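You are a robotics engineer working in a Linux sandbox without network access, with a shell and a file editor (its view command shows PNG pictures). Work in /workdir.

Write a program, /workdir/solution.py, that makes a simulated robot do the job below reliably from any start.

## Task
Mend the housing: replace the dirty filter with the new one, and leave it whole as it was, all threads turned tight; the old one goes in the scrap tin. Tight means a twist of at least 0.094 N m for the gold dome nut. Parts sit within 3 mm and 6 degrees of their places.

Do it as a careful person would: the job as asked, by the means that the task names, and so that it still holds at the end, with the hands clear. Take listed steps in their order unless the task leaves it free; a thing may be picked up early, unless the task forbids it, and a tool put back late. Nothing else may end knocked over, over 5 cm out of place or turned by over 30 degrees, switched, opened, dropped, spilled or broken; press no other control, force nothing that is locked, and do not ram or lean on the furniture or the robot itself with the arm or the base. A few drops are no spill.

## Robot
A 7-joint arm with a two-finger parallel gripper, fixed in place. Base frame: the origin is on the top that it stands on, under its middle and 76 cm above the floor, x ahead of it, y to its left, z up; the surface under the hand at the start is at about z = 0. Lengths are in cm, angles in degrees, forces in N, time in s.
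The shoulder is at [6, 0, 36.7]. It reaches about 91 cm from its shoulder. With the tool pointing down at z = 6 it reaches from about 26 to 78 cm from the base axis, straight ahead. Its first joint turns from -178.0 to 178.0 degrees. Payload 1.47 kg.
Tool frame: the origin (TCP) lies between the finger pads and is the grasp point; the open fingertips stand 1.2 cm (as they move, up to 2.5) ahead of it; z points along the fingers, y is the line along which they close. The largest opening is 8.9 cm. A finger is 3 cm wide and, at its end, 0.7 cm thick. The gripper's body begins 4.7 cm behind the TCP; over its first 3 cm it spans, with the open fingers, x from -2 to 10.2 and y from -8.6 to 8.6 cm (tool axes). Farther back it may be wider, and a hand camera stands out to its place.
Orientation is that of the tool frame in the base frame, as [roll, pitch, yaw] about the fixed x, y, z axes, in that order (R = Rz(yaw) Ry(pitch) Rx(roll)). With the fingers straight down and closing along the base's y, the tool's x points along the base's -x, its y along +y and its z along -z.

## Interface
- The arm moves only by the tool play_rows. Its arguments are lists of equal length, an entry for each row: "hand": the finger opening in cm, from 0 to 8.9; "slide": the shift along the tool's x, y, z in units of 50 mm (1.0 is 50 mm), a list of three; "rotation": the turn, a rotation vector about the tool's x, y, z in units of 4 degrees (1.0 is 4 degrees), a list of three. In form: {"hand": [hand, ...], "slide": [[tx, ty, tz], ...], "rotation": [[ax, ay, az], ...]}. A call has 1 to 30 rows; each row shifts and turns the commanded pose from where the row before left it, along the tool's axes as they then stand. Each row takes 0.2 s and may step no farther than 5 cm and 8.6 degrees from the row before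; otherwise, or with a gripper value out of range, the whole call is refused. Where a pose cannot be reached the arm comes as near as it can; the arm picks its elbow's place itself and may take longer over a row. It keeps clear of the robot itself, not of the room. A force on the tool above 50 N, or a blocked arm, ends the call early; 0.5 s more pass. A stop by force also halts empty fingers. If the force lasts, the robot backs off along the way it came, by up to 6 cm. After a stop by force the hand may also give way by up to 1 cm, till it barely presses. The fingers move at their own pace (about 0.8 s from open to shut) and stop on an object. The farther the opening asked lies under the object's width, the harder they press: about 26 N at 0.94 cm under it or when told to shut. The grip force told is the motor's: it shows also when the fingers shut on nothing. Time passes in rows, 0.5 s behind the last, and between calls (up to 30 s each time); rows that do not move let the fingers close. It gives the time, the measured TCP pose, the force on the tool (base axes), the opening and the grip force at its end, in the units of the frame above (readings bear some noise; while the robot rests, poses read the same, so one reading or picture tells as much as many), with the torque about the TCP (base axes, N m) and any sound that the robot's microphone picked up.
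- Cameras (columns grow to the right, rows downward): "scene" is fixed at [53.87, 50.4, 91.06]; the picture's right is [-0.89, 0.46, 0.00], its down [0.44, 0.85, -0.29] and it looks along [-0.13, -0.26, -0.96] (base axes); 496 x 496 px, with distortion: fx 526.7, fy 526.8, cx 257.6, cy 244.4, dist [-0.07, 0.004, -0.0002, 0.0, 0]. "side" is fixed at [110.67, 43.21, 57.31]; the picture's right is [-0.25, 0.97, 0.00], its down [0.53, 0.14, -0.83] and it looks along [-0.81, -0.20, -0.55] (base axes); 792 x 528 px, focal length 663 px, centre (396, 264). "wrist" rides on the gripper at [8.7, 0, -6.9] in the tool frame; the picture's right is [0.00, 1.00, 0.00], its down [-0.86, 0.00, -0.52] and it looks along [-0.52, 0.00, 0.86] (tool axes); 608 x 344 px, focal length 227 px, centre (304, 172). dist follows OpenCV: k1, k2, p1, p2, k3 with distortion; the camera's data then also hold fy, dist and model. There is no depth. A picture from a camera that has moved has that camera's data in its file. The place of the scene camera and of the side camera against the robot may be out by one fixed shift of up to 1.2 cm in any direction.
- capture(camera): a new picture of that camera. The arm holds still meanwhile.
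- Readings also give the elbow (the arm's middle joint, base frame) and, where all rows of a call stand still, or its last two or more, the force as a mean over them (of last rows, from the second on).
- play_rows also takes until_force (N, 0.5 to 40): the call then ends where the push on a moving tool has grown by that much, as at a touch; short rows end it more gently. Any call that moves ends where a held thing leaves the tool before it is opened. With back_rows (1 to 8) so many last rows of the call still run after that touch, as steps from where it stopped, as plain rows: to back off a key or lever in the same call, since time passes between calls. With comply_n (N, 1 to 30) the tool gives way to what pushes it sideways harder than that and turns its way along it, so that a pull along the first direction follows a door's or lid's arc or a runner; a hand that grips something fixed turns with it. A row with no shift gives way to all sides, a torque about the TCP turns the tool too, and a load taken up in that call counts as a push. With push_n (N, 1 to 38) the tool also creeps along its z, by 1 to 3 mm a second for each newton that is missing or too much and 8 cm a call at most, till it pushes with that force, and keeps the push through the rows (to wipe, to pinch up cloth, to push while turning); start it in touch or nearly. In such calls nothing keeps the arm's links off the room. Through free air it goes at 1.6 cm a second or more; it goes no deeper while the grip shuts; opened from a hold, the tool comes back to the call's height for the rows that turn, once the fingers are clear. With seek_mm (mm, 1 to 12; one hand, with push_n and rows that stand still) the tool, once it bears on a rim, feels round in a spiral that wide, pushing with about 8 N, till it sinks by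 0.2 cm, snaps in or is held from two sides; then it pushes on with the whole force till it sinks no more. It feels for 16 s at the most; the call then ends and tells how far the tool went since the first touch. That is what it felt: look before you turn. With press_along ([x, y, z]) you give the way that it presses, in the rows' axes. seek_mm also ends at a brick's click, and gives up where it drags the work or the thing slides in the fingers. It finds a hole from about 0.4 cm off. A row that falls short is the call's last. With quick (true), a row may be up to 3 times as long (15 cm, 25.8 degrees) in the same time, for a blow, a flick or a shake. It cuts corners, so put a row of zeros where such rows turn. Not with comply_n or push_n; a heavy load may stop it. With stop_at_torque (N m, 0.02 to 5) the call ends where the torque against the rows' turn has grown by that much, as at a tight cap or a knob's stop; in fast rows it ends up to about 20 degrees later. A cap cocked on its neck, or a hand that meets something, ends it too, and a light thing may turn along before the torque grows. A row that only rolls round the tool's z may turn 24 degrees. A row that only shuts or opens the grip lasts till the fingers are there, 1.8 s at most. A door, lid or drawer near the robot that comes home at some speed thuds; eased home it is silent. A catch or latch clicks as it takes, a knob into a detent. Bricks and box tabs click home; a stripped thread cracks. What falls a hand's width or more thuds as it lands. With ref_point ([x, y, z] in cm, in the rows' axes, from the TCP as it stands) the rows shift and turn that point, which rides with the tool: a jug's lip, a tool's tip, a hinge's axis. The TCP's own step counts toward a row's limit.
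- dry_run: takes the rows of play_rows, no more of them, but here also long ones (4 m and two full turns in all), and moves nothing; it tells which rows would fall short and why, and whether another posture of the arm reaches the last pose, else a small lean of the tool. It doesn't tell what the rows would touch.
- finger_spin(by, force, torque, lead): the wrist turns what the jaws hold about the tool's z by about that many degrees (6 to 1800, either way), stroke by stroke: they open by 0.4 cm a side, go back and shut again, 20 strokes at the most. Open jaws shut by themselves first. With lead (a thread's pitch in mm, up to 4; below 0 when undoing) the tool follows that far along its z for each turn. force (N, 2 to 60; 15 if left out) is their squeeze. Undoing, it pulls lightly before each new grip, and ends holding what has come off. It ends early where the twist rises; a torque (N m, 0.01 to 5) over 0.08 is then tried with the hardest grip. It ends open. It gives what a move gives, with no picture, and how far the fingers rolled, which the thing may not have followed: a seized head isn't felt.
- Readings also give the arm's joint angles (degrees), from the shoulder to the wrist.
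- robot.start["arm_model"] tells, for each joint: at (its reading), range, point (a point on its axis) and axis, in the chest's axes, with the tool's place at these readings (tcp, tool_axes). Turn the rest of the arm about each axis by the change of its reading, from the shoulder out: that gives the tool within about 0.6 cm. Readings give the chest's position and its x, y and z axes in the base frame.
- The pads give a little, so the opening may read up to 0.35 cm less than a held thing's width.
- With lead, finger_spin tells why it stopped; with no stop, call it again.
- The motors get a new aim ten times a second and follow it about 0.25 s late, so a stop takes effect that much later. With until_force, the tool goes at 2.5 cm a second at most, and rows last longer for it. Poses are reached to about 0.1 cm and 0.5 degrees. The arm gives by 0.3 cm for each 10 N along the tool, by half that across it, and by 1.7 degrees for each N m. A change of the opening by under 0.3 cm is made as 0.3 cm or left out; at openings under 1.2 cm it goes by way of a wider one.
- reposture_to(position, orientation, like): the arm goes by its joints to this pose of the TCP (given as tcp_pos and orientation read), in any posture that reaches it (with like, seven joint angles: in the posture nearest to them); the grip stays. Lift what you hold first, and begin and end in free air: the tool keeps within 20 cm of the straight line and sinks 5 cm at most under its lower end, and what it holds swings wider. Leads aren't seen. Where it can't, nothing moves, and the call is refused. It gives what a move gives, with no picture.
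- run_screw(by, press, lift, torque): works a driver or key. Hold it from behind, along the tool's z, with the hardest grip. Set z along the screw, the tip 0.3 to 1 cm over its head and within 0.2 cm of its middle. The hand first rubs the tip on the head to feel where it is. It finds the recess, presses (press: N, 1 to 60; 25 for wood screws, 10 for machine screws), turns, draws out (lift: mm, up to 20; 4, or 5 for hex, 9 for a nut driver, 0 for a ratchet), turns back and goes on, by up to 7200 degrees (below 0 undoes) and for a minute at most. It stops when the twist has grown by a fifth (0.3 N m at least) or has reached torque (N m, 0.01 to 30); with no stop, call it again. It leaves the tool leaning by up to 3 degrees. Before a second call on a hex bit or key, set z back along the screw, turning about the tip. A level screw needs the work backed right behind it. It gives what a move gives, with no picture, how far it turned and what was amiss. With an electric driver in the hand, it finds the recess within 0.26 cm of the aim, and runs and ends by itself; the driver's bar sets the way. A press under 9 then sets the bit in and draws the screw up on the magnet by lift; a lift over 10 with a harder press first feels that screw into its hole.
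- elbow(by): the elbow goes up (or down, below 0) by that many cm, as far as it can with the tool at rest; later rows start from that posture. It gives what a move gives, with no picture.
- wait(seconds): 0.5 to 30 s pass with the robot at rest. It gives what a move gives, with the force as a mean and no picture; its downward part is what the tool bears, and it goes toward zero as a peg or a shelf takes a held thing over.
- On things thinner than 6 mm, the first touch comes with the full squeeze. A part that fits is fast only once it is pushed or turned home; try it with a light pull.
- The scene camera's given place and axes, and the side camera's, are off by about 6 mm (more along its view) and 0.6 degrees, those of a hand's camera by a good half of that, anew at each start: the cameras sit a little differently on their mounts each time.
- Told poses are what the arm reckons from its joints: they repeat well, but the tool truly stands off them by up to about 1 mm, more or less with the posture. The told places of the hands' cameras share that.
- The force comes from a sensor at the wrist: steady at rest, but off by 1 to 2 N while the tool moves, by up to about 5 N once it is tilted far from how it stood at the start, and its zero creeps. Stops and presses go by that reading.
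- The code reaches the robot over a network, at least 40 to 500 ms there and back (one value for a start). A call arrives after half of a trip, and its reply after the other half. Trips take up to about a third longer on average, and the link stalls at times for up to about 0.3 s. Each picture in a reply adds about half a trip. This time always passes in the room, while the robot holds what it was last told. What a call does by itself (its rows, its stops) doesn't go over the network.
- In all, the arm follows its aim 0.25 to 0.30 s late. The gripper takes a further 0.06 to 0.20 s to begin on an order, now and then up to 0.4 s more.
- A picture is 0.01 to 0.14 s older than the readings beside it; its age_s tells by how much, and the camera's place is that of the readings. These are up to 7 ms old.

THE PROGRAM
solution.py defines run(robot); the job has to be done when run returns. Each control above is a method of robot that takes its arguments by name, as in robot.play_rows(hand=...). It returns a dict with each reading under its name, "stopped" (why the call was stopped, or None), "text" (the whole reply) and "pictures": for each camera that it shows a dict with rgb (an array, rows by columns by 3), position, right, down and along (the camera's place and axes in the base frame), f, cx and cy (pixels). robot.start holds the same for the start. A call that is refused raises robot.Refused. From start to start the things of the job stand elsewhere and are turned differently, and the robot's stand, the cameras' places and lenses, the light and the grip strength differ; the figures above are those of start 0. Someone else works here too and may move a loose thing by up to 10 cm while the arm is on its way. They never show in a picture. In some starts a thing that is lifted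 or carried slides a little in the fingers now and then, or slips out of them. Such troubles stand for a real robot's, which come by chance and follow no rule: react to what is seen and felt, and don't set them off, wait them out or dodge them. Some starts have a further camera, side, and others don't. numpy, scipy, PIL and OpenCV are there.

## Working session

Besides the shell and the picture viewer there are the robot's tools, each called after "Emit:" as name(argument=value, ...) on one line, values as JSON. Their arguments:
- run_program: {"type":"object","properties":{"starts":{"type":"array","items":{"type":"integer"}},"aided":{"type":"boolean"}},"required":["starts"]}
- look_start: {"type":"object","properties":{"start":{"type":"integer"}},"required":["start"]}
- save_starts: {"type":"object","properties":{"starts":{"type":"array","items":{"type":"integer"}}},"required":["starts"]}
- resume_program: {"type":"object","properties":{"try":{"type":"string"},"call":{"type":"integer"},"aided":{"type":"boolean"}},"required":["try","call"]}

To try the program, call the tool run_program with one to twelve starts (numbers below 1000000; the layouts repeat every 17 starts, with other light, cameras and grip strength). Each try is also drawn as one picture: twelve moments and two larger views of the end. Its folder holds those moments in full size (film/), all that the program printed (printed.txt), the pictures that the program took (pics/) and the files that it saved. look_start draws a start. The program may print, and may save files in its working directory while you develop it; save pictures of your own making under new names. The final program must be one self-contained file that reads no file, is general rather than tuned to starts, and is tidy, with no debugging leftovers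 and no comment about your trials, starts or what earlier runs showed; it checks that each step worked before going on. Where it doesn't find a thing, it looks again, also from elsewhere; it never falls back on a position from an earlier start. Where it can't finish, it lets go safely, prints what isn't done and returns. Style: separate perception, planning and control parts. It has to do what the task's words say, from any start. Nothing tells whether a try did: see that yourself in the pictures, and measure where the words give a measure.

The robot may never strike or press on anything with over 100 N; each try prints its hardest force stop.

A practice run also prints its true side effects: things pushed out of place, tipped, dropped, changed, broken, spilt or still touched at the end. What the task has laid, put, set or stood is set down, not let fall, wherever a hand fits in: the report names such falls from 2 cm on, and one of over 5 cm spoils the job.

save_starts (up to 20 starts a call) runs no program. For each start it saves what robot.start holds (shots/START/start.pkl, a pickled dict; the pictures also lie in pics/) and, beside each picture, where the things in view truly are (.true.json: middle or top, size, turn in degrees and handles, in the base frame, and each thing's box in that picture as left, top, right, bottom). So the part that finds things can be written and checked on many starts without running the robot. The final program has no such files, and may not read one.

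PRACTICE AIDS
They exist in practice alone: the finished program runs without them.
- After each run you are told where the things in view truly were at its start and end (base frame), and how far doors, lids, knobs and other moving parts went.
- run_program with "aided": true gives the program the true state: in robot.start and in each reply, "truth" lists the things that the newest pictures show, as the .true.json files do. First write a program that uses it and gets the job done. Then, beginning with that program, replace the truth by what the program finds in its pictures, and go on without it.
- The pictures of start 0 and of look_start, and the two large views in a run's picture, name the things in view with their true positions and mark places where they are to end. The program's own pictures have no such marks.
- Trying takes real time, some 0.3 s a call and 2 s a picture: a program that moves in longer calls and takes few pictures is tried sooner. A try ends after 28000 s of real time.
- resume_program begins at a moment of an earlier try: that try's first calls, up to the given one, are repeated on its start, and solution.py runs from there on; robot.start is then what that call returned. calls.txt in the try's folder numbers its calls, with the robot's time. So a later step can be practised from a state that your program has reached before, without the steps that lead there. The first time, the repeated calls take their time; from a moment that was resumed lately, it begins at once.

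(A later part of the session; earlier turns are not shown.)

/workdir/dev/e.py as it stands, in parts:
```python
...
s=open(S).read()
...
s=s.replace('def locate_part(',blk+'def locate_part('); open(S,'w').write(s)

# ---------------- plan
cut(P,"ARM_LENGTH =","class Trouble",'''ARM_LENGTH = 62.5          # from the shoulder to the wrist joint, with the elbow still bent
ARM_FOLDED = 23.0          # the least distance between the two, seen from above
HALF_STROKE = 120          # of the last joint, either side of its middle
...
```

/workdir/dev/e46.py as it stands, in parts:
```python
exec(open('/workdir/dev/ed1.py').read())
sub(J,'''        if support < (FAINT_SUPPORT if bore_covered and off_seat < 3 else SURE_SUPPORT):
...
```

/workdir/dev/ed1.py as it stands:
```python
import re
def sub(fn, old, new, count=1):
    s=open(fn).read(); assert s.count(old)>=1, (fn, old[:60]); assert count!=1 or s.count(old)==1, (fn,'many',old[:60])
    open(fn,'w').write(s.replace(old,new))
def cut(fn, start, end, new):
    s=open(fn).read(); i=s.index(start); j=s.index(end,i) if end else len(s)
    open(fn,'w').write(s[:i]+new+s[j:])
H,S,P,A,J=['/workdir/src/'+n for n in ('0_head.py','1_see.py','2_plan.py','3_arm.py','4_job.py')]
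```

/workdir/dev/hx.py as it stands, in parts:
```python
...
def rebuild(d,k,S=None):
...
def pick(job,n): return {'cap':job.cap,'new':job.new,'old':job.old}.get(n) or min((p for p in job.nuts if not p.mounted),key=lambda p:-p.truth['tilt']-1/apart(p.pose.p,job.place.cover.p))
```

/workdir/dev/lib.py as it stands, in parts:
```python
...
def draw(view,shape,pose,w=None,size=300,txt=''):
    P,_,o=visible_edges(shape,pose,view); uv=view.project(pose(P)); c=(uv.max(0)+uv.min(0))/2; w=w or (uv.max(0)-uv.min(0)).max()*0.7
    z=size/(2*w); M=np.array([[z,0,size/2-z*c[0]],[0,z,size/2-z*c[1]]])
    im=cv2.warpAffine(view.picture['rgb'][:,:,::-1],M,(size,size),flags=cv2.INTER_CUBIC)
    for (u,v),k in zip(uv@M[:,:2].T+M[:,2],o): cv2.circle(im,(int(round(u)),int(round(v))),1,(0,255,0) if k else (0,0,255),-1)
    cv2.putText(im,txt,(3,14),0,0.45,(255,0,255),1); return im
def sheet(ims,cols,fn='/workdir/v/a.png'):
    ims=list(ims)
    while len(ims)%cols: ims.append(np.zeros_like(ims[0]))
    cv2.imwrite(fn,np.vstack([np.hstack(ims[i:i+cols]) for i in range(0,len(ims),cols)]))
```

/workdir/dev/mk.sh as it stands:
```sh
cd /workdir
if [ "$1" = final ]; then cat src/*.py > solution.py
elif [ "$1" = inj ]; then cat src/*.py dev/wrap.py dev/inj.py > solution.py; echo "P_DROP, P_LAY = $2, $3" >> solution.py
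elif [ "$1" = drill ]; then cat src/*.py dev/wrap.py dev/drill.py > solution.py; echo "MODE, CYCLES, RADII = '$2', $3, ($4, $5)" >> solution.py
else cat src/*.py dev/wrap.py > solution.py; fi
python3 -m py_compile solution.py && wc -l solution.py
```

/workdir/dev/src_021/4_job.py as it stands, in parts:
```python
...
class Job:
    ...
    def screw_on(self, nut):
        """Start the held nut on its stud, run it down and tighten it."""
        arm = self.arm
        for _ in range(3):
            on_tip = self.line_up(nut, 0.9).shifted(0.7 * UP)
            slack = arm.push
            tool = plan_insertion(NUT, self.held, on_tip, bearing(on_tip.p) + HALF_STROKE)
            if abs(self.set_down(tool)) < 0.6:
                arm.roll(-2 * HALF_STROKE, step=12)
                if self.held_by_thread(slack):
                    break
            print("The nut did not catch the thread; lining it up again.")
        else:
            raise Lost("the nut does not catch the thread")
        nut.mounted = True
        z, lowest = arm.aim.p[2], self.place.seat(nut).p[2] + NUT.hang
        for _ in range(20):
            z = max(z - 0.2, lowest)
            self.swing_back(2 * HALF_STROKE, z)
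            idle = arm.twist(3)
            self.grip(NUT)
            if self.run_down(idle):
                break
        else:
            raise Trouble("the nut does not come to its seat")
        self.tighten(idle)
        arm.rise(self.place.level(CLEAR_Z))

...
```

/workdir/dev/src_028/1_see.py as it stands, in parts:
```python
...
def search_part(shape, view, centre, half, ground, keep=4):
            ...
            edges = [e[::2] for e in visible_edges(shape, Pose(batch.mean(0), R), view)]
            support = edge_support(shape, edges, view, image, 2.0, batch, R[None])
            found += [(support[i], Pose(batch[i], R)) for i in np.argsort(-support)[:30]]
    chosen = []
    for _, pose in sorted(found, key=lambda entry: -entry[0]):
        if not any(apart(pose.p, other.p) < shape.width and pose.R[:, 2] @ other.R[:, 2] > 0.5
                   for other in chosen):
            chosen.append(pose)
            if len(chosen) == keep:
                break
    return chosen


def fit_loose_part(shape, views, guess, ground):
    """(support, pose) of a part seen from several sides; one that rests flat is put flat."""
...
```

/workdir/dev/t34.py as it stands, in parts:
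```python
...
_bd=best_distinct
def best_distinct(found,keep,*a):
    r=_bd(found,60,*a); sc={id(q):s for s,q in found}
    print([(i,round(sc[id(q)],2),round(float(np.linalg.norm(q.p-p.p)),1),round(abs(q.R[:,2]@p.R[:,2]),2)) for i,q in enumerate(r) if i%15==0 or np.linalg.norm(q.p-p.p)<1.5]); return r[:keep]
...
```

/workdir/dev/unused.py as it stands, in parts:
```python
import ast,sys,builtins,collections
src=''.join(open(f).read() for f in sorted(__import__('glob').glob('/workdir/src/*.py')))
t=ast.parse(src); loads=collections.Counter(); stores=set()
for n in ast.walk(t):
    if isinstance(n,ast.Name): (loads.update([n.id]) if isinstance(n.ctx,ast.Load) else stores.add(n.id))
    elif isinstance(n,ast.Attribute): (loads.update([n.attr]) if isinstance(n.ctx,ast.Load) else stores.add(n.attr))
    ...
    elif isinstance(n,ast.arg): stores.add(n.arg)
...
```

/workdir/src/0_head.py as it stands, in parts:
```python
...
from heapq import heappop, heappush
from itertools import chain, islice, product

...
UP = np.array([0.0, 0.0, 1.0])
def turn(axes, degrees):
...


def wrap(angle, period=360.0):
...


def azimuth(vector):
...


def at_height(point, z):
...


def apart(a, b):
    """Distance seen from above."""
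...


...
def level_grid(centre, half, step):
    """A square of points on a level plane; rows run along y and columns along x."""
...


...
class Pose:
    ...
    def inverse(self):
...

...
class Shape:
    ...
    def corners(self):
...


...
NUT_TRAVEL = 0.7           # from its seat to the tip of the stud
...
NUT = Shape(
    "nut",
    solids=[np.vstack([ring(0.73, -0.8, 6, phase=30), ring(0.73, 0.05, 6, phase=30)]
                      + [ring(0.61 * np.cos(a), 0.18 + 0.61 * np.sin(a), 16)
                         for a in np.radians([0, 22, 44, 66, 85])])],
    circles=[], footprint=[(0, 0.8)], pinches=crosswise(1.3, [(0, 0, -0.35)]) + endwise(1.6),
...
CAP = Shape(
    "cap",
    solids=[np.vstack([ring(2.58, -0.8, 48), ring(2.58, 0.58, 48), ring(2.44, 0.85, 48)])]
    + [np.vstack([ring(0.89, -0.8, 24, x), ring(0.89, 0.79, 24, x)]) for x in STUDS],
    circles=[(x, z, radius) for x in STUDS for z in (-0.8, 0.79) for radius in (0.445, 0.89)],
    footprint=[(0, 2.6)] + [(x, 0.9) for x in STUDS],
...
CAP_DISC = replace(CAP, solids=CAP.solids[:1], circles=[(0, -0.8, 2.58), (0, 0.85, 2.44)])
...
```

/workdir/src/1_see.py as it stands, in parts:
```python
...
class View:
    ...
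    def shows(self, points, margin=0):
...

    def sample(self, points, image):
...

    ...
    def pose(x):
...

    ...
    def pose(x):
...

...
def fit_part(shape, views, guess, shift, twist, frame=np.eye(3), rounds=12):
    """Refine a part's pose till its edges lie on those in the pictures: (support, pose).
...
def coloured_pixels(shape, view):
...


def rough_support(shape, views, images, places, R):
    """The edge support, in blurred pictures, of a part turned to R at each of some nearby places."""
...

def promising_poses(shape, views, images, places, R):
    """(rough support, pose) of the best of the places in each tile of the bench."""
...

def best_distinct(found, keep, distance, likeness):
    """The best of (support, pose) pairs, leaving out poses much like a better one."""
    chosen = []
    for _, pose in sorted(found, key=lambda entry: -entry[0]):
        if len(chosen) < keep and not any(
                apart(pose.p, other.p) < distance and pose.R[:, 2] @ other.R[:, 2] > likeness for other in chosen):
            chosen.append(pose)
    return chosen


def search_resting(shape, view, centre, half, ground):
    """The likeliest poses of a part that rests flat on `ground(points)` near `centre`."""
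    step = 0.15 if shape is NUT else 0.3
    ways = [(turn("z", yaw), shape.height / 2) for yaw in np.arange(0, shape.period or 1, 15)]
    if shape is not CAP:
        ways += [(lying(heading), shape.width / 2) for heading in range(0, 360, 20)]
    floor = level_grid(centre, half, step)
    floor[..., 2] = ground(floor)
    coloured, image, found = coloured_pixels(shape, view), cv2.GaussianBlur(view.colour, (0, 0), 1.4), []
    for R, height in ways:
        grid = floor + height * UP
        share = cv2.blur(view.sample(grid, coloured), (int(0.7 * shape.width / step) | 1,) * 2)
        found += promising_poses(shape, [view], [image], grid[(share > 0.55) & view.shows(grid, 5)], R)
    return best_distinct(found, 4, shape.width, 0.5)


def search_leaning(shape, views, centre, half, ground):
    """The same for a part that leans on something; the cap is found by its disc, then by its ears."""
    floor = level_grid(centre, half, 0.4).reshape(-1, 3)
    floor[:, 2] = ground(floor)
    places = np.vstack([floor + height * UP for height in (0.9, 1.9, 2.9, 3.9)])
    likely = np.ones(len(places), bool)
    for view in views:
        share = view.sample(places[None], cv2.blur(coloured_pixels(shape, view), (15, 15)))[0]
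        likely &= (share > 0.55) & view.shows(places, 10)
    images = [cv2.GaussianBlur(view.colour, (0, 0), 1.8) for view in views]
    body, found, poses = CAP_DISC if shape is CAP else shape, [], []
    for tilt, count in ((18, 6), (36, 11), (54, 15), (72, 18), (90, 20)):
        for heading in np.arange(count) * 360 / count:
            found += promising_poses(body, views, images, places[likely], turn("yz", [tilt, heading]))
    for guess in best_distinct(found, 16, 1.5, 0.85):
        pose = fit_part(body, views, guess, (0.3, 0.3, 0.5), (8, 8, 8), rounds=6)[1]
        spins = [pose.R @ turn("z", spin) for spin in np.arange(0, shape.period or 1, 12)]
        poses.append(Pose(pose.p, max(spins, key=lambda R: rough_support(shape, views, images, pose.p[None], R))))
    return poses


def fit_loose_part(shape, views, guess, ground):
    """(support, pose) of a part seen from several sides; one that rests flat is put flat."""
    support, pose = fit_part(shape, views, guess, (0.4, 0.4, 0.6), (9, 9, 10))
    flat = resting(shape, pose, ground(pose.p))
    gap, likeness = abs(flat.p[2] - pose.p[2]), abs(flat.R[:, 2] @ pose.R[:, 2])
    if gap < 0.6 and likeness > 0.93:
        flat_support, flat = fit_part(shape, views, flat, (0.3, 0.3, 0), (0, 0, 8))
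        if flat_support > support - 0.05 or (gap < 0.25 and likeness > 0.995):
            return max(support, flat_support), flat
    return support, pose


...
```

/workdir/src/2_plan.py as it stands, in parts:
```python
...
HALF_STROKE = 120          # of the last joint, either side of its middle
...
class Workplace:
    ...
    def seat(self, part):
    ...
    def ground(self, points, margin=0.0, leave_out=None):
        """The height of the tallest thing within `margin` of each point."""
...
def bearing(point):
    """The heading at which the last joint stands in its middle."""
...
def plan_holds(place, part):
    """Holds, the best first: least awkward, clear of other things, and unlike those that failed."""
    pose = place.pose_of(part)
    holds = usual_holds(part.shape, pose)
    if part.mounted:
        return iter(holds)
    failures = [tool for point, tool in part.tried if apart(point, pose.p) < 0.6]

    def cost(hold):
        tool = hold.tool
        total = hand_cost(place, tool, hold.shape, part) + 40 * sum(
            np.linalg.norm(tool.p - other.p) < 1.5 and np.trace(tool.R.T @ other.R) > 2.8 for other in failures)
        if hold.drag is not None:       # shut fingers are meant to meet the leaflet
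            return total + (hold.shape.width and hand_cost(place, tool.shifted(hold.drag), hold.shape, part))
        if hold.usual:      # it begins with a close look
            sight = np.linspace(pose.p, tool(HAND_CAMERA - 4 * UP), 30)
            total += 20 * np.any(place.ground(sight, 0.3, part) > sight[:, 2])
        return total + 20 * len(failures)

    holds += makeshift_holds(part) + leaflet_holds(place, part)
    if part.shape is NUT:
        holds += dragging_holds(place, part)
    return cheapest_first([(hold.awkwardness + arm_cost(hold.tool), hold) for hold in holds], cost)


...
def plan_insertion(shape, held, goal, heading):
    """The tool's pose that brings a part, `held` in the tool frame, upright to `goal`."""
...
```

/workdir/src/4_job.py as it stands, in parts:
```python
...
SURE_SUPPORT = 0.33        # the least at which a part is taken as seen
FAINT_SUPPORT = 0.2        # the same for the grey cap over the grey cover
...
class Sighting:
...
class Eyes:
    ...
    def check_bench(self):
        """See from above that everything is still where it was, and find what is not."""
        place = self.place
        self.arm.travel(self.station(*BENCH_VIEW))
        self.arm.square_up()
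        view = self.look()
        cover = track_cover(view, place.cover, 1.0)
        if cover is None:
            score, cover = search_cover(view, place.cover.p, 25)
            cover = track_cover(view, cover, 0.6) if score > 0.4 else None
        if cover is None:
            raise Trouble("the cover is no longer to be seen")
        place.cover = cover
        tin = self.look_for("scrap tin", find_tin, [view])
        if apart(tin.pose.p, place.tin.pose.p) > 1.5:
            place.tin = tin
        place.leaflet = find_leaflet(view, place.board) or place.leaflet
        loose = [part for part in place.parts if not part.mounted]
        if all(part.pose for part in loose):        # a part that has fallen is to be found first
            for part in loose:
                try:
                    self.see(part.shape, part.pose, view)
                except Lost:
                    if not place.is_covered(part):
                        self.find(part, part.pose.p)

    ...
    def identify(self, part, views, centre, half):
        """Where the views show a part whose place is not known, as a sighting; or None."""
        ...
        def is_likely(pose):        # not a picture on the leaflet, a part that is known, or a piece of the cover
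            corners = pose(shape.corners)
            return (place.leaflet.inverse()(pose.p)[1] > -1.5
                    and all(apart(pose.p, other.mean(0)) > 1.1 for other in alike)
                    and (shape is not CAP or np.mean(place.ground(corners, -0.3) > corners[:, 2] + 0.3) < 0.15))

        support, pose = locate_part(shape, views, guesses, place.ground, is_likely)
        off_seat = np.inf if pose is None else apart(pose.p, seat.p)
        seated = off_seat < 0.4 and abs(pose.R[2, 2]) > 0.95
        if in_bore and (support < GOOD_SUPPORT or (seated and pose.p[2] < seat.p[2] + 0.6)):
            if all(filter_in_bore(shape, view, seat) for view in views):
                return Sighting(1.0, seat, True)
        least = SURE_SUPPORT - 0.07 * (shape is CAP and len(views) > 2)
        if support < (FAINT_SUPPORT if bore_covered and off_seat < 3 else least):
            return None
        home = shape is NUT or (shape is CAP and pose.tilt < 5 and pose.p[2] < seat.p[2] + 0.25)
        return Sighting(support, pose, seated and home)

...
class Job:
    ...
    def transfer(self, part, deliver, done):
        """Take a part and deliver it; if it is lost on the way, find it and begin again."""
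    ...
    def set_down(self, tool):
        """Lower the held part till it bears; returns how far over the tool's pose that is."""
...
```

```bash
cd /workdir && python3 - <<'E'
exec(open('dev/ed1.py').read())
sub(J,"""        home = shape is NUT or (shape is CAP and pose.tilt < 5 and pose.p[2] < seat.p[2] + 0.25)
        return Sighting(support, pose, seated and home)""","""        over_studs = pose.tilt < 5 and abs(wrap(pose.yaw - seat.yaw, 180)) < 10 and pose.p[2] < seat.p[2] + 0.25
        return Sighting(support, pose, seated and (shape is NUT or (shape is CAP and over_studs)))""") if False else None
sub(A,"""        home = shape is NUT or (shape is CAP and pose.tilt < 5 and pose.p[2] < seat.p[2] + 0.25)
        return Sighting(support, pose, seated and home)""","""        on_studs = pose.tilt < 5 and abs(wrap(pose.yaw - seat.yaw, 180)) < 10 and pose.p[2] < seat.p[2] + 0.25
        return Sighting(support, pose, seated and (shape is NUT or (shape is CAP and on_studs)))""") if 'home = shape is NUT' in open(A).read() else sub(J,"""        home = shape is NUT or (shape is CAP and pose.tilt < 5 and pose.p[2] < seat.p[2] + 0.25)
        return Sighting(support, pose, seated and home)""","""        on_studs = pose.tilt < 5 and abs(wrap(pose.yaw - seat.yaw, 180)) < 10 and pose.p[2] < seat.p[2] + 0.25
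        return Sighting(support, pose, seated and (shape is NUT or (shape is CAP and on_studs)))""")
sub(S,"""    likely = np.ones(len(places), bool)
    for view in views:
        share = view.sample(places[None], cv2.blur(coloured_pixels(shape, view), (15, 15)))[0]
        likely &= (share > 0.55) & view.shows(places, 10)
""","""    shares = [view.sample(places[None], cv2.blur(coloured_pixels(shape, view), (15, 15)))[0] for view in views]
    likely = np.all([view.shows(places, 10) for view in views], axis=0) & (np.mean(shares, axis=0) > 0.3)
""")
E
grep -n "PIC" runs/036_start12/log.txt | tail -12 | cut -c1-230; cat dev/t36.py; cat dev/lib.py | head -30
```

```text
473:332 PIC 28 _drill>transfer>recover>check_bench>look new [35.0, 31.9, 3.2] y7 t0 ; cap [46.7, 28.8, 6.6] y56 t63 ; nut [43.4, 37.9, 2.0] y90 t0 ; nut [41.8, 32.8, 2.0] y10 t0 ; dir [51.0, 29.0, 5.0] y180 t0 ; cover [57.3, 29.1,
478:336 PIC 29 fer>recover>find>search_closely>look_at>look new [35.0, 31.9, 3.2] y7 t0 ; cap [46.7, 28.8, 6.6] y56 t63 ; nut [43.4, 37.9, 2.0] y90 t0 ; nut [41.8, 32.8, 2.0] y10 t0 ; dir [51.0, 29.0, 5.0] y180 t0 ; cover [57.3, 2
480:338 PIC 30 fer>recover>find>search_closely>look_at>look new [35.0, 31.9, 3.2] y7 t0 ; cap [46.7, 28.8, 6.6] y56 t63 ; nut [43.4, 37.9, 2.0] y90 t0 ; nut [41.8, 32.8, 2.0] y10 t0 ; dir [51.0, 29.0, 5.0] y180 t0 ; cover [57.3, 2
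506:340 PIC 31 fer>recover>find>search_closely>look_at>look new [35.0, 31.9, 3.2] y7 t0 ; cap [46.7, 28.8, 6.6] y56 t63 ; nut [43.4, 37.9, 2.0] y90 t0 ; nut [41.8, 32.8, 2.0] y10 t0 ; dir [51.0, 29.0, 5.0] y180 t0 ; cover [57.3, 2
597:342 PIC 32 fer>recover>find>search_closely>look_at>look new [35.0, 31.9, 3.2] y7 t0 ; cap [46.7, 28.8, 6.6] y56 t63 ; nut [43.4, 37.9, 2.0] y90 t0 ; nut [41.8, 32.8, 2.0] y10 t0 ; dir [51.0, 29.0, 5.0] y180 t0 ; cover [57.3, 2
623:344 PIC 33 fer>recover>find>search_closely>look_at>look new [35.0, 31.9, 3.2] y7 t0 ; cap [46.7, 28.8, 6.6] y56 t63 ; nut [43.4, 37.9, 2.0] y90 t0 ; nut [41.8, 32.8, 2.0] y10 t0 ; dir [51.0, 29.0, 5.0] y180 t0 ; cover [57.3, 2
648:347 PIC 34 _drill>transfer>recover>find>look_at>look new [35.0, 31.9, 3.2] y7 t0 ; cap [46.7, 28.8, 6.6] y56 t63 ; nut [43.4, 37.9, 2.0] y90 t0 ; nut [41.8, 32.8, 2.0] y10 t0 ; dir [51.0, 29.0, 5.0] y180 t0 ; cover [57.3, 29.1
650:349 PIC 35 _drill>transfer>recover>find>look_at>look new [35.0, 31.9, 3.2] y7 t0 ; cap [46.7, 28.8, 6.6] y56 t63 ; nut [43.4, 37.9, 2.0] y90 t0 ; nut [41.8, 32.8, 2.0] y10 t0 ; dir [51.0, 29.0, 5.0] y180 t0 ; cover [57.3, 29.1
667:351 PIC 36 _drill>transfer>recover>find>look_at>look new [35.0, 31.9, 3.2] y7 t0 ; cap [46.7, 28.8, 6.6] y56 t63 ; nut [43.4, 37.9, 2.0] y90 t0 ; nut [41.8, 32.8, 2.0] y10 t0 ; dir [51.0, 29.0, 5.0] y180 t0 ; cover [57.3, 29.1
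669:353 PIC 37 _drill>transfer>recover>find>look_at>look new [35.0, 31.9, 3.2] y7 t0 ; cap [46.7, 28.8, 6.6] y56 t63 ; nut [43.4, 37.9, 2.0] y90 t0 ; nut [41.8, 32.8, 2.0] y10 t0 ; dir [51.0, 29.0, 5.0] y180 t0 ; cover [57.3, 29.1
693:355 PIC 38 _drill>transfer>recover>find>look_at>look new [35.0, 31.9, 3.2] y7 t0 ; cap [46.7, 28.8, 6.6] y56 t63 ; nut [43.4, 37.9, 2.0] y90 t0 ; nut [41.8, 32.8, 2.0] y10 t0 ; dir [51.0, 29.0, 5.0] y180 t0 ; cover [57.3, 29.1
695:357 PIC 39 _drill>transfer>recover>find>look_at>look new [35.0, 31.9, 3.2] y7 t0 ; cap [46.7, 28.8, 6.6] y56 t63 ; nut [43.4, 37.9, 2.0] y90 t0 ; nut [41.8, 32.8, 2.0] y10 t0 ; dir [51.0, 29.0, 5.0] y180 t0 ; cover [57.3, 29.1
exec(open('/workdir/dev/hx.py').read())
import time
def ang(R):
    h=heading_of(R); e=Rotation.from_matrix(hand_axes(h).T@R).as_euler('XYZ',degrees=True); return f"h{wrap(h):.0f} r{e[0]:.0f} p{e[1]:.0f}"
job,S,V=rebuild('runs/033_start5',16); pl=job.place; cap=job.cap; cap.mounted=False
print([pl.pose_of(p).p.round(1) for p in pl.parts])
for p,yaw in [((31,24),105),((31,24),60),((31,24),135),((25,26),90),((25,26),135),((25,26),45),((25,20),90),((58,13),0),((58,13),45),((41,28.5),0),((48,28.5),0),((30,15),0),((30,20),0)]:
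    cap.pose=Pose(np.array([*p,2.0]),turn('xz',[180,yaw]))
    Hs=[h for h in makeshift_holds(cap) if plan_release(CAP,h.tool.inverse()@cap.pose)[1]]
    sc=sorted(((h.awkwardness+arm_cost(h.tool)+hand_cost(pl,h.tool,h.shape,cap),i) for i,h in enumerate(Hs)))
    h=Hs[sc[0][1]]; held=h.tool.inverse()@cap.pose
    print(p,yaw,len(Hs),f"awk{h.awkwardness:.0f} arm{arm_cost(h.tool):.0f} hand{hand_cost(pl,h.tool,h.shape,cap):.0f} w{h.shape.width} {ang(h.tool.R)} J{wrist_twist(h.tool):.0f} held{held.p.round(1)} rel{plan_release(CAP,held)[0]:.0f}")
cap.pose=None
t=next(plan_parking(pl,cap,h.shape,held,np.array([31,24,2.]))); print(t.p.round(1),ang(t.R),arm_cost(t),hand_cost(pl,t,h.shape,cap))
import glob,pickle
for _f in sorted(glob.glob('/workdir/src/*.py')): exec(compile(open(_f).read(),_f,'exec'))
def load(d): return pickle.load(open(d+'/shots.pkl','rb'))
def tru(s,n): return [t for t in s['truth'] if n in t['name']]
def draw(view,shape,pose,w=None,size=300,txt=''):
    P,_,o=visible_edges(shape,pose,view); uv=view.project(pose(P)); c=(uv.max(0)+uv.min(0))/2; w=w or (uv.max(0)-uv.min(0)).max()*0.7
    z=size/(2*w); M=np.array([[z,0,size/2-z*c[0]],[0,z,size/2-z*c[1]]])
    im=cv2.warpAffine(view.picture['rgb'][:,:,::-1],M,(size,size),flags=cv2.INTER_CUBIC)
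    for (u,v),k in zip(uv@M[:,:2].T+M[:,2],o): cv2.circle(im,(int(round(u)),int(round(v))),1,(0,255,0) if k else (0,0,255),-1)
    cv2.putText(im,txt,(3,14),0,0.45,(255,0,255),1); return im
def sheet(ims,cols,fn='/workdir/v/a.png'):
    ims=list(ims)
    while len(ims)%cols: ims.append(np.zeros_like(ims[0]))
    cv2.imwrite(fn,np.vstack([np.hstack(ims[i:i+cols]) for i in range(0,len(ims),cols)]))
```

```bash
cd /workdir && cat > dev/t37.py <<'E'
exec(open('/workdir/dev/hx.py').read())
import time
for d,ks,n in [('036_start12',(29,30,31),'cap'),('033_start1',(16,17,18),'cap'),('033_start4',(16,17,18),'cap')]:
    job,S,V=rebuild('runs/'+d,ks[0]); pl=job.place; part=pick(job,n); t=part.truth; part.mounted=False; part.pose=None
    t0=time.time(); s=job.eyes.identify(part,[V(k) for k in ks],at_height(S[ks[0]]['tcp']['tcp_pos'],2.7),13)
    print(d,n,t['centre'],t['tilt'],'->',s and (round(s.support,2),round(float(np.linalg.norm(s.pose.p-t['centre'])),1),round(s.pose.tilt),s.mounted),f'{time.time()-t0:.0f}s')
E
python3 dev/t37.py
```

```text
036_start12 cap [46.7, 28.8, 6.6] 63 -> None 51s
033_start1 cap [41.4, 22.9, 5.6] 55 -> (0.46, 0.1, 55, np.False_) 44s
033_start4 cap [44.9, 19.6, 6.6] 62 -> (0.36, 0.1, 62, np.False_) 52s
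```

```bash
cd /workdir && cat > dev/t38.py <<'E'
exec(open('/workdir/dev/hx.py').read())
import time
d,ks='036_start12',(29,30,31)
job,S,V=rebuild('runs/'+d,ks[0]); pl=job.place; part=job.cap; t=part.truth; part.mounted=False; part.pose=None
views=[V(k) for k in ks]; c=np.array(t['centre'],float)
print([round(float(v.sample(c[None,None],cv2.blur(coloured_pixels(CAP,v),(15,15)))[0,0]),2) for v in views])
poses=search_leaning(CAP,views,at_height(S[ks[0]]['tcp']['tcp_pos'],2.7),13,pl.ground)
for p in poses: print(p.p.round(1),round(p.tilt),round(float(np.linalg.norm(p.p-c)),1))
best=[]
for tilt in (54,63,72):
  for h in range(0,360,15):
    for sp in range(0,180,15):
        R=turn('zyz',[sp,tilt,h]); best.append((float(rough_support(CAP,views,[cv2.GaussianBlur(v.colour,(0,0),1.8) for v in views] if not best else ims,c[None],R)[0]),tilt,h,sp)); 
        if len(best)==1: ims=[cv2.GaussianBlur(v.colour,(0,0),1.8) for v in views]
best.sort(reverse=True); print(best[:3])
_,tilt,h,sp=best[0]
s,p=fit_part(CAP,views,Pose(c,turn('zyz',[sp,tilt,h])),(0.3,0.3,0.3),(8,8,8)); print(s,p.p,p.tilt)
sheet([draw(v,CAP,p) for v in views],3)
E
python3 dev/t38.py
```

```text
[0.48, 1.0, 0.0]
[53.5 35.6  2.1] 72 10.6
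[53.6 22.7  1.9] 65 10.3
[51.4 23.   2.3] 55 8.6
[53.5 22.5  2.4] 105 10.2
[49.5 29.9  9.4] 74 4.1
[56.3 22.7  3.5] 73 11.8
[45.9 29.6  3.8] 75 3.0
[50.4 35.1  2.3] 54 8.5
[53.5 35.6  2.2] 107 10.6
[51.4 23.4  3.4] 89 7.9
[51.8 29.6  7.4] 52 5.2
[49.8 28.  10.1] 72 4.7
[48.8 32.1  3.1] 79 5.3
[51.7 35.1  2.4] 55 9.1
[51.  29.1  9.1] 46 5.0
[51.5 23.3  3.1] 88 8.0
[(0.8700908422470093, 63, 210, 15), (0.6052457690238953, 63, 225, 0), (0.5634027123451233, 63, 210, 0)]
0.3676791489124298 [46.65495273 28.83982982  6.55804845] 62.54755097614173
```

View /workdir/v/a.png

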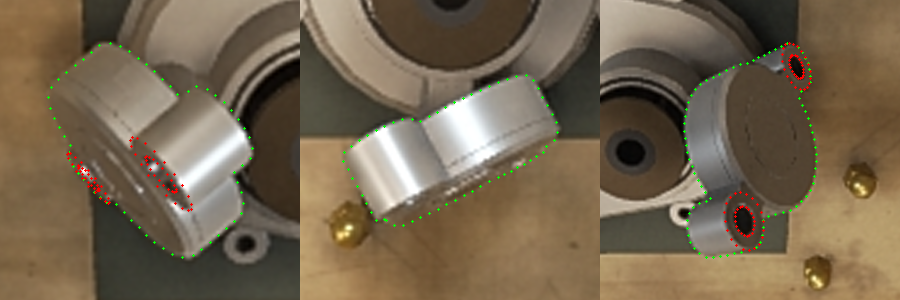

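```bash
cd /workdir && python3 - <<'E'
exec(open('dev/ed1.py').read())
cut(S,'def best_distinct(','def search_resting(','''def best_distinct(found, keep, distance, likeness):
    """The best poses of (support, pose) pairs, leaving out those much like a better one."""
    chosen = []
    for _, pose in sorted(found, key=lambda entry: -entry[0]):
        if len(chosen) < keep and not any(
                apart(pose.p, other.p) < distance and pose.R[:, 2] @ other.R[:, 2] > likeness for other in chosen):
            chosen.append(pose)
    return chosen


def is_sunk(corners, ground):
    """Whether a part with these corner points would be partly inside other things."""
    return np.mean(ground(corners, -0.3) > corners[..., 2] + 0.3, axis=-1) >= 0.15


''')
sub(S,"for height in (0.9, 1.9, 2.9, 3.9)])","for height in np.arange(0.9, 5.5)])")
sub(S,"""    for guess in best_distinct(found, 16, 1.5, 0.85):
""","""    sunk = is_sunk(np.array([pose(body.corners[::5]) for _, pose in found]).reshape(len(found), -1, 3), ground)
    for guess in best_distinct(compress(found, ~sunk), 16, 1.5, 0.85):
""")
sub(H,"from itertools import chain, islice, product","from itertools import chain, compress, islice, product")
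for f in (A,J):
    s=open(f).read()
    old="""            corners = pose(shape.corners)
            return (place.leaflet.inverse()(pose.p)[1] > -1.5
                    and all(apart(pose.p, other.mean(0)) > 1.1 for other in alike)
                    and (shape is not CAP or np.mean(place.ground(corners, -0.3) > corners[:, 2] + 0.3) < 0.15))
"""
    if old in s: sub(f,old,"""            return (place.leaflet.inverse()(pose.p)[1] > -1.5
                    and all(apart(pose.p, other.mean(0)) > 1.1 for other in alike)
                    and not (shape is CAP and is_sunk(pose(shape.corners), place.ground)))
""")
E
grep -n "class Eyes" src/*; python3 dev/t37.py
```

```text
src/4_job.py:25:class Eyes:
036_start12 cap [46.7, 28.8, 6.6] 63 -> (0.37, 0.1, 63, np.False_) 47s
033_start1 cap [41.4, 22.9, 5.6] 55 -> (0.46, 0.1, 55, np.False_) 49s
033_start4 cap [44.9, 19.6, 6.6] 62 -> None 47s
```

```bash
cd /workdir && cat > dev/t38.py <<'E'
exec(open('/workdir/dev/hx.py').read())
import time
d,ks='033_start4',(16,17,18)
job,S,V=rebuild('runs/'+d,ks[0]); pl=job.place; part=job.cap; t=part.truth; part.mounted=False; part.pose=None
views=[V(k) for k in ks]; c=np.array(t['centre'],float); print(c)
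_b=best_distinct
def best_distinct(found,keep,d,l):
    found=list(found); r=_b(found,60,d,l)
    for i,p in enumerate(r):
        if np.linalg.norm(p.p-c)<1.8: print('rank',i,p.p.round(1),round(p.tilt),azimuth(p.R[:,2]))
    return r[:keep]
poses=search_leaning(CAP,views,at_height(S[ks[0]]['tcp']['tcp_pos'],2.7),13,pl.ground)
for p in poses: print(p.p.round(1),round(p.tilt),round(float(np.linalg.norm(p.p-c)),1))
E
python3 dev/t38.py
```

```text
[44.9 19.6  6.6]
rank 36 [44.9 19.5  6.7] 54 48.00000000000001
rank 37 [44.9 19.9  5.7] 90 54.0
rank 50 [45.7 19.5  5.7] 90 -126.00000000000003
rank 57 [45.7 19.5  7.7] 54 -144.00000000000003
[50.  15.1  8.7] 57 7.1
[43.3 13.8  5.4] 74 6.2
[51.6 12.1  5.2] 80 10.2
[49.4 24.2  6.8] 73 6.4
[43.1 11.2  4.4] 71 8.9
[38.5 21.   5.9] 74 6.6
[33.8  9.8  6.5] 58 14.8
[44.7 24.9  2.9] 56 6.5
[49.1 22.6  9.5] 54 5.9
[38.4 18.9  8.5] 68 6.8
[39.  15.3  3.6] 68 7.9
[50.  16.5 10.1] 54 7.0
[49.3 25.9  6. ] 89 7.7
[44.8 13.1  4.5] 72 6.8
[50.1 22.9  8.7] 64 6.5
[40. 20. 10.] 54 6.0
```

```bash
cd /workdir && python3 - <<'E'
exec(open('dev/ed1.py').read())
cut(S,'def search_leaning(','def fit_loose_part(','''def search_leaning(shape, views, centre, half, ground):
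    """The same for a part that leans on something; the cap is found by its disc, then by its ears."""
    floor = level_grid(centre, half, 0.4).reshape(-1, 3)
    floor[:, 2] = ground(floor)
    places = np.vstack([floor + height * UP for height in np.arange(0.9, 5.5)])
    shares = [view.sample(places[None], cv2.blur(coloured_pixels(shape, view), (15, 15)))[0] for view in views]
    places = places[np.all([view.shows(places, 10) for view in views], axis=0) & (np.median(shares, axis=0) > 0.4)]
    images = [cv2.GaussianBlur(view.colour, (0, 0), 1.8) for view in views]
    body, found, poses = CAP_DISC if shape is CAP else shape, [], []
    for tilt, count in ((18, 6), (36, 11), (54, 15), (72, 18), (90, 20)):
        for heading in np.arange(count) * 360 / count:
            found += promising_poses(body, views, images, places, turn("yz", [tilt, heading]))
    outline = body.corners[::5]
    sunk = is_sunk(np.reshape([pose(outline) for _, pose in found], (-1, *outline.shape)), ground)
    fits = [fit_part(body, views, guess, (0.3, 0.3, 0.5), (8, 8, 8), rounds=6)
            for guess in best_distinct(compress(found, ~sunk), 48, 1.5, 0.85)]
    for pose in best_distinct(fits, 10, 1.0, 0.95):
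        spins = [pose.R @ turn("z", spin) for spin in np.arange(0, shape.period or 1, 12)]
        poses.append(Pose(pose.p, max(spins, key=lambda R: rough_support(shape, views, images, pose.p[None], R))))
    return poses


''')
E
python3 dev/t37.py
```

```text
036_start12 cap [46.7, 28.8, 6.6] 63 -> (0.37, 0.1, 63, np.False_) 51s
033_start1 cap [41.4, 22.9, 5.6] 55 -> (0.46, 0.1, 55, np.False_) 50s
033_start4 cap [44.9, 19.6, 6.6] 62 -> (0.36, 0.1, 62, np.False_) 44s
```

```bash
cd /workdir && python3 dev/unused.py; cat src/*.py | awk 'length>112{print NR": "$0}'
```

```text
unused ['_']
undefined set()
long [453, 482, 514, 526, 907, 1274, 1448, 1481, 1506, 1576, 1900]
453:     return [Pose(pose.p + 0.5 * UP, turn("zyz", [-heading, 30, heading]) @ pose.R) for heading in range(0, 360, 60)]
482:                 apart(pose.p, other.p) < distance and pose.R[:, 2] @ other.R[:, 2] > likeness for other in chosen):
514:     places = places[np.all([view.shows(places, 10) for view in views], axis=0) & (np.median(shares, axis=0) > 0.4)]
526:         poses.append(Pose(pose.p, max(spins, key=lambda R: rough_support(shape, views, images, pose.p[None], R))))
907:         for side, finger, lean, behind, aside in product((1, -1), (1, -1), (0, 12), (0.9, 0.5, 0.1), (0, 0.7, -0.7)):
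1274:             for axis, point, angle, told in reversed(list(zip(model["axis"], model["point"], angles, model["at"]))):
1448:         if support < (FAINT_SUPPORT if shape is CAP and apart(pose.p, self.place.cover.p) < 9 else SURE_SUPPORT):
1481:             part.rise = float(np.clip(best.pose.p[2] - place.seat(part).p[2], 0, NUT_TRAVEL)) * (part.shape is NUT)
1506:         def is_likely(pose):        # not a picture on the leaflet, a part that is known, or a piece of the cover
1576:         self.transfer(part, self.park, lambda: not part.mounted and apart(part.pose.p, self.place.cover.p) > 7.5)
1900:             if abs(self.set_down(plan_insertion(NUT, self.held, on_tip, bearing(on_tip.p) + HALF_STROKE))) < 0.6:
```

```bash
cd /workdir && python3 - <<'E'
exec(open('dev/ed1.py').read())
sub(S,'''    return [Pose(pose.p + 0.5 * UP, turn("zyz", [-heading, 30, heading]) @ pose.R) for heading in range(0, 360, 60)]
''','''    leans = [turn("zyz", [-heading, 30, heading]) for heading in range(0, 360, 60)]
    return [Pose(pose.p + 0.5 * UP, lean @ pose.R) for lean in leans]
''')
sub(S,'''        if len(chosen) < keep and not any(
                apart(pose.p, other.p) < distance and pose.R[:, 2] @ other.R[:, 2] > likeness for other in chosen):
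            chosen.append(pose)
''','''        if len(chosen) == keep:
            break
        if all(apart(pose.p, other.p) >= distance or pose.R[:, 2] @ other.R[:, 2] <= likeness
               for other in chosen):
            chosen.append(pose)
''')
sub(S,'''    shares = [view.sample(places[None], cv2.blur(coloured_pixels(shape, view), (15, 15)))[0] for view in views]
    places = places[np.all([view.shows(places, 10) for view in views], axis=0) & (np.median(shares, axis=0) > 0.4)]
''','''    shown = np.all([view.shows(places, 10) for view in views], axis=0)
    shares = [view.sample(places[None], cv2.blur(coloured_pixels(shape, view), (15, 15)))[0] for view in views]
    places = places[shown & (np.median(shares, axis=0) > 0.4)]
''')
sub(S,'''        poses.append(Pose(pose.p, max(spins, key=lambda R: rough_support(shape, views, images, pose.p[None], R))))
''','''        supports = [rough_support(shape, views, images, pose.p[None], R) for R in spins]
        poses.append(Pose(pose.p, spins[np.argmax(supports)]))
''')
sub(P,'''        for side, finger, lean, behind, aside in product((1, -1), (1, -1), (0, 12), (0.9, 0.5, 0.1), (0, 0.7, -0.7)):
''','''        for side, finger, lean, behind, aside in product(
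                (1, -1), (1, -1), (0, 12), (0.9, 0.5, 0.1), (0, 0.7, -0.7)):
''')
sub(A,'''            for axis, point, angle, told in reversed(list(zip(model["axis"], model["point"], angles, model["at"]))):
                R = Rotation.from_rotvec(np.array(axis) * (angle - told), degrees=True).as_matrix()
''','''            for axis, point, change in reversed(list(zip(model["axis"], model["point"], angles - model["at"]))):
                R = Rotation.from_rotvec(np.array(axis) * change, degrees=True).as_matrix()
''')
sub(J,'''        if support < (FAINT_SUPPORT if shape is CAP and apart(pose.p, self.place.cover.p) < 9 else SURE_SUPPORT):
''','''        faint = shape is CAP and apart(pose.p, self.place.cover.p) < 9
        if support < (FAINT_SUPPORT if faint else SURE_SUPPORT):
''')
sub(J,'''            part.rise = float(np.clip(best.pose.p[2] - place.seat(part).p[2], 0, NUT_TRAVEL)) * (part.shape is NUT)
''','''            if part.shape is NUT:
                part.rise = float(np.clip(best.pose.p[2] - place.seat(part).p[2], 0, NUT_TRAVEL))
''')
sub(J,'''        def is_likely(pose):        # not a picture on the leaflet, a part that is known, or a piece of the cover
''','''        def is_likely(pose):
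            """Not a picture on the leaflet, a part that is known, or a piece of the cover."""
''')
sub(J,'''        self.transfer(part, self.park, lambda: not part.mounted and apart(part.pose.p, self.place.cover.p) > 7.5)
''','''        place = self.place
        self.transfer(part, self.park, lambda: not part.mounted and apart(part.pose.p, place.cover.p) > 7.5)
''')
sub(J,'''            if abs(self.set_down(plan_insertion(NUT, self.held, on_tip, bearing(on_tip.p) + HALF_STROKE))) < 0.6:
''','''            tool = plan_insertion(NUT, self.held, on_tip, bearing(on_tip.p) + HALF_STROKE)
            if abs(self.set_down(tool)) < 0.6:
''')
E
python3 dev/unused.py; sh dev/mk.sh
```

```text
unused ['_']
undefined set()
long []
1997 solution.py
```

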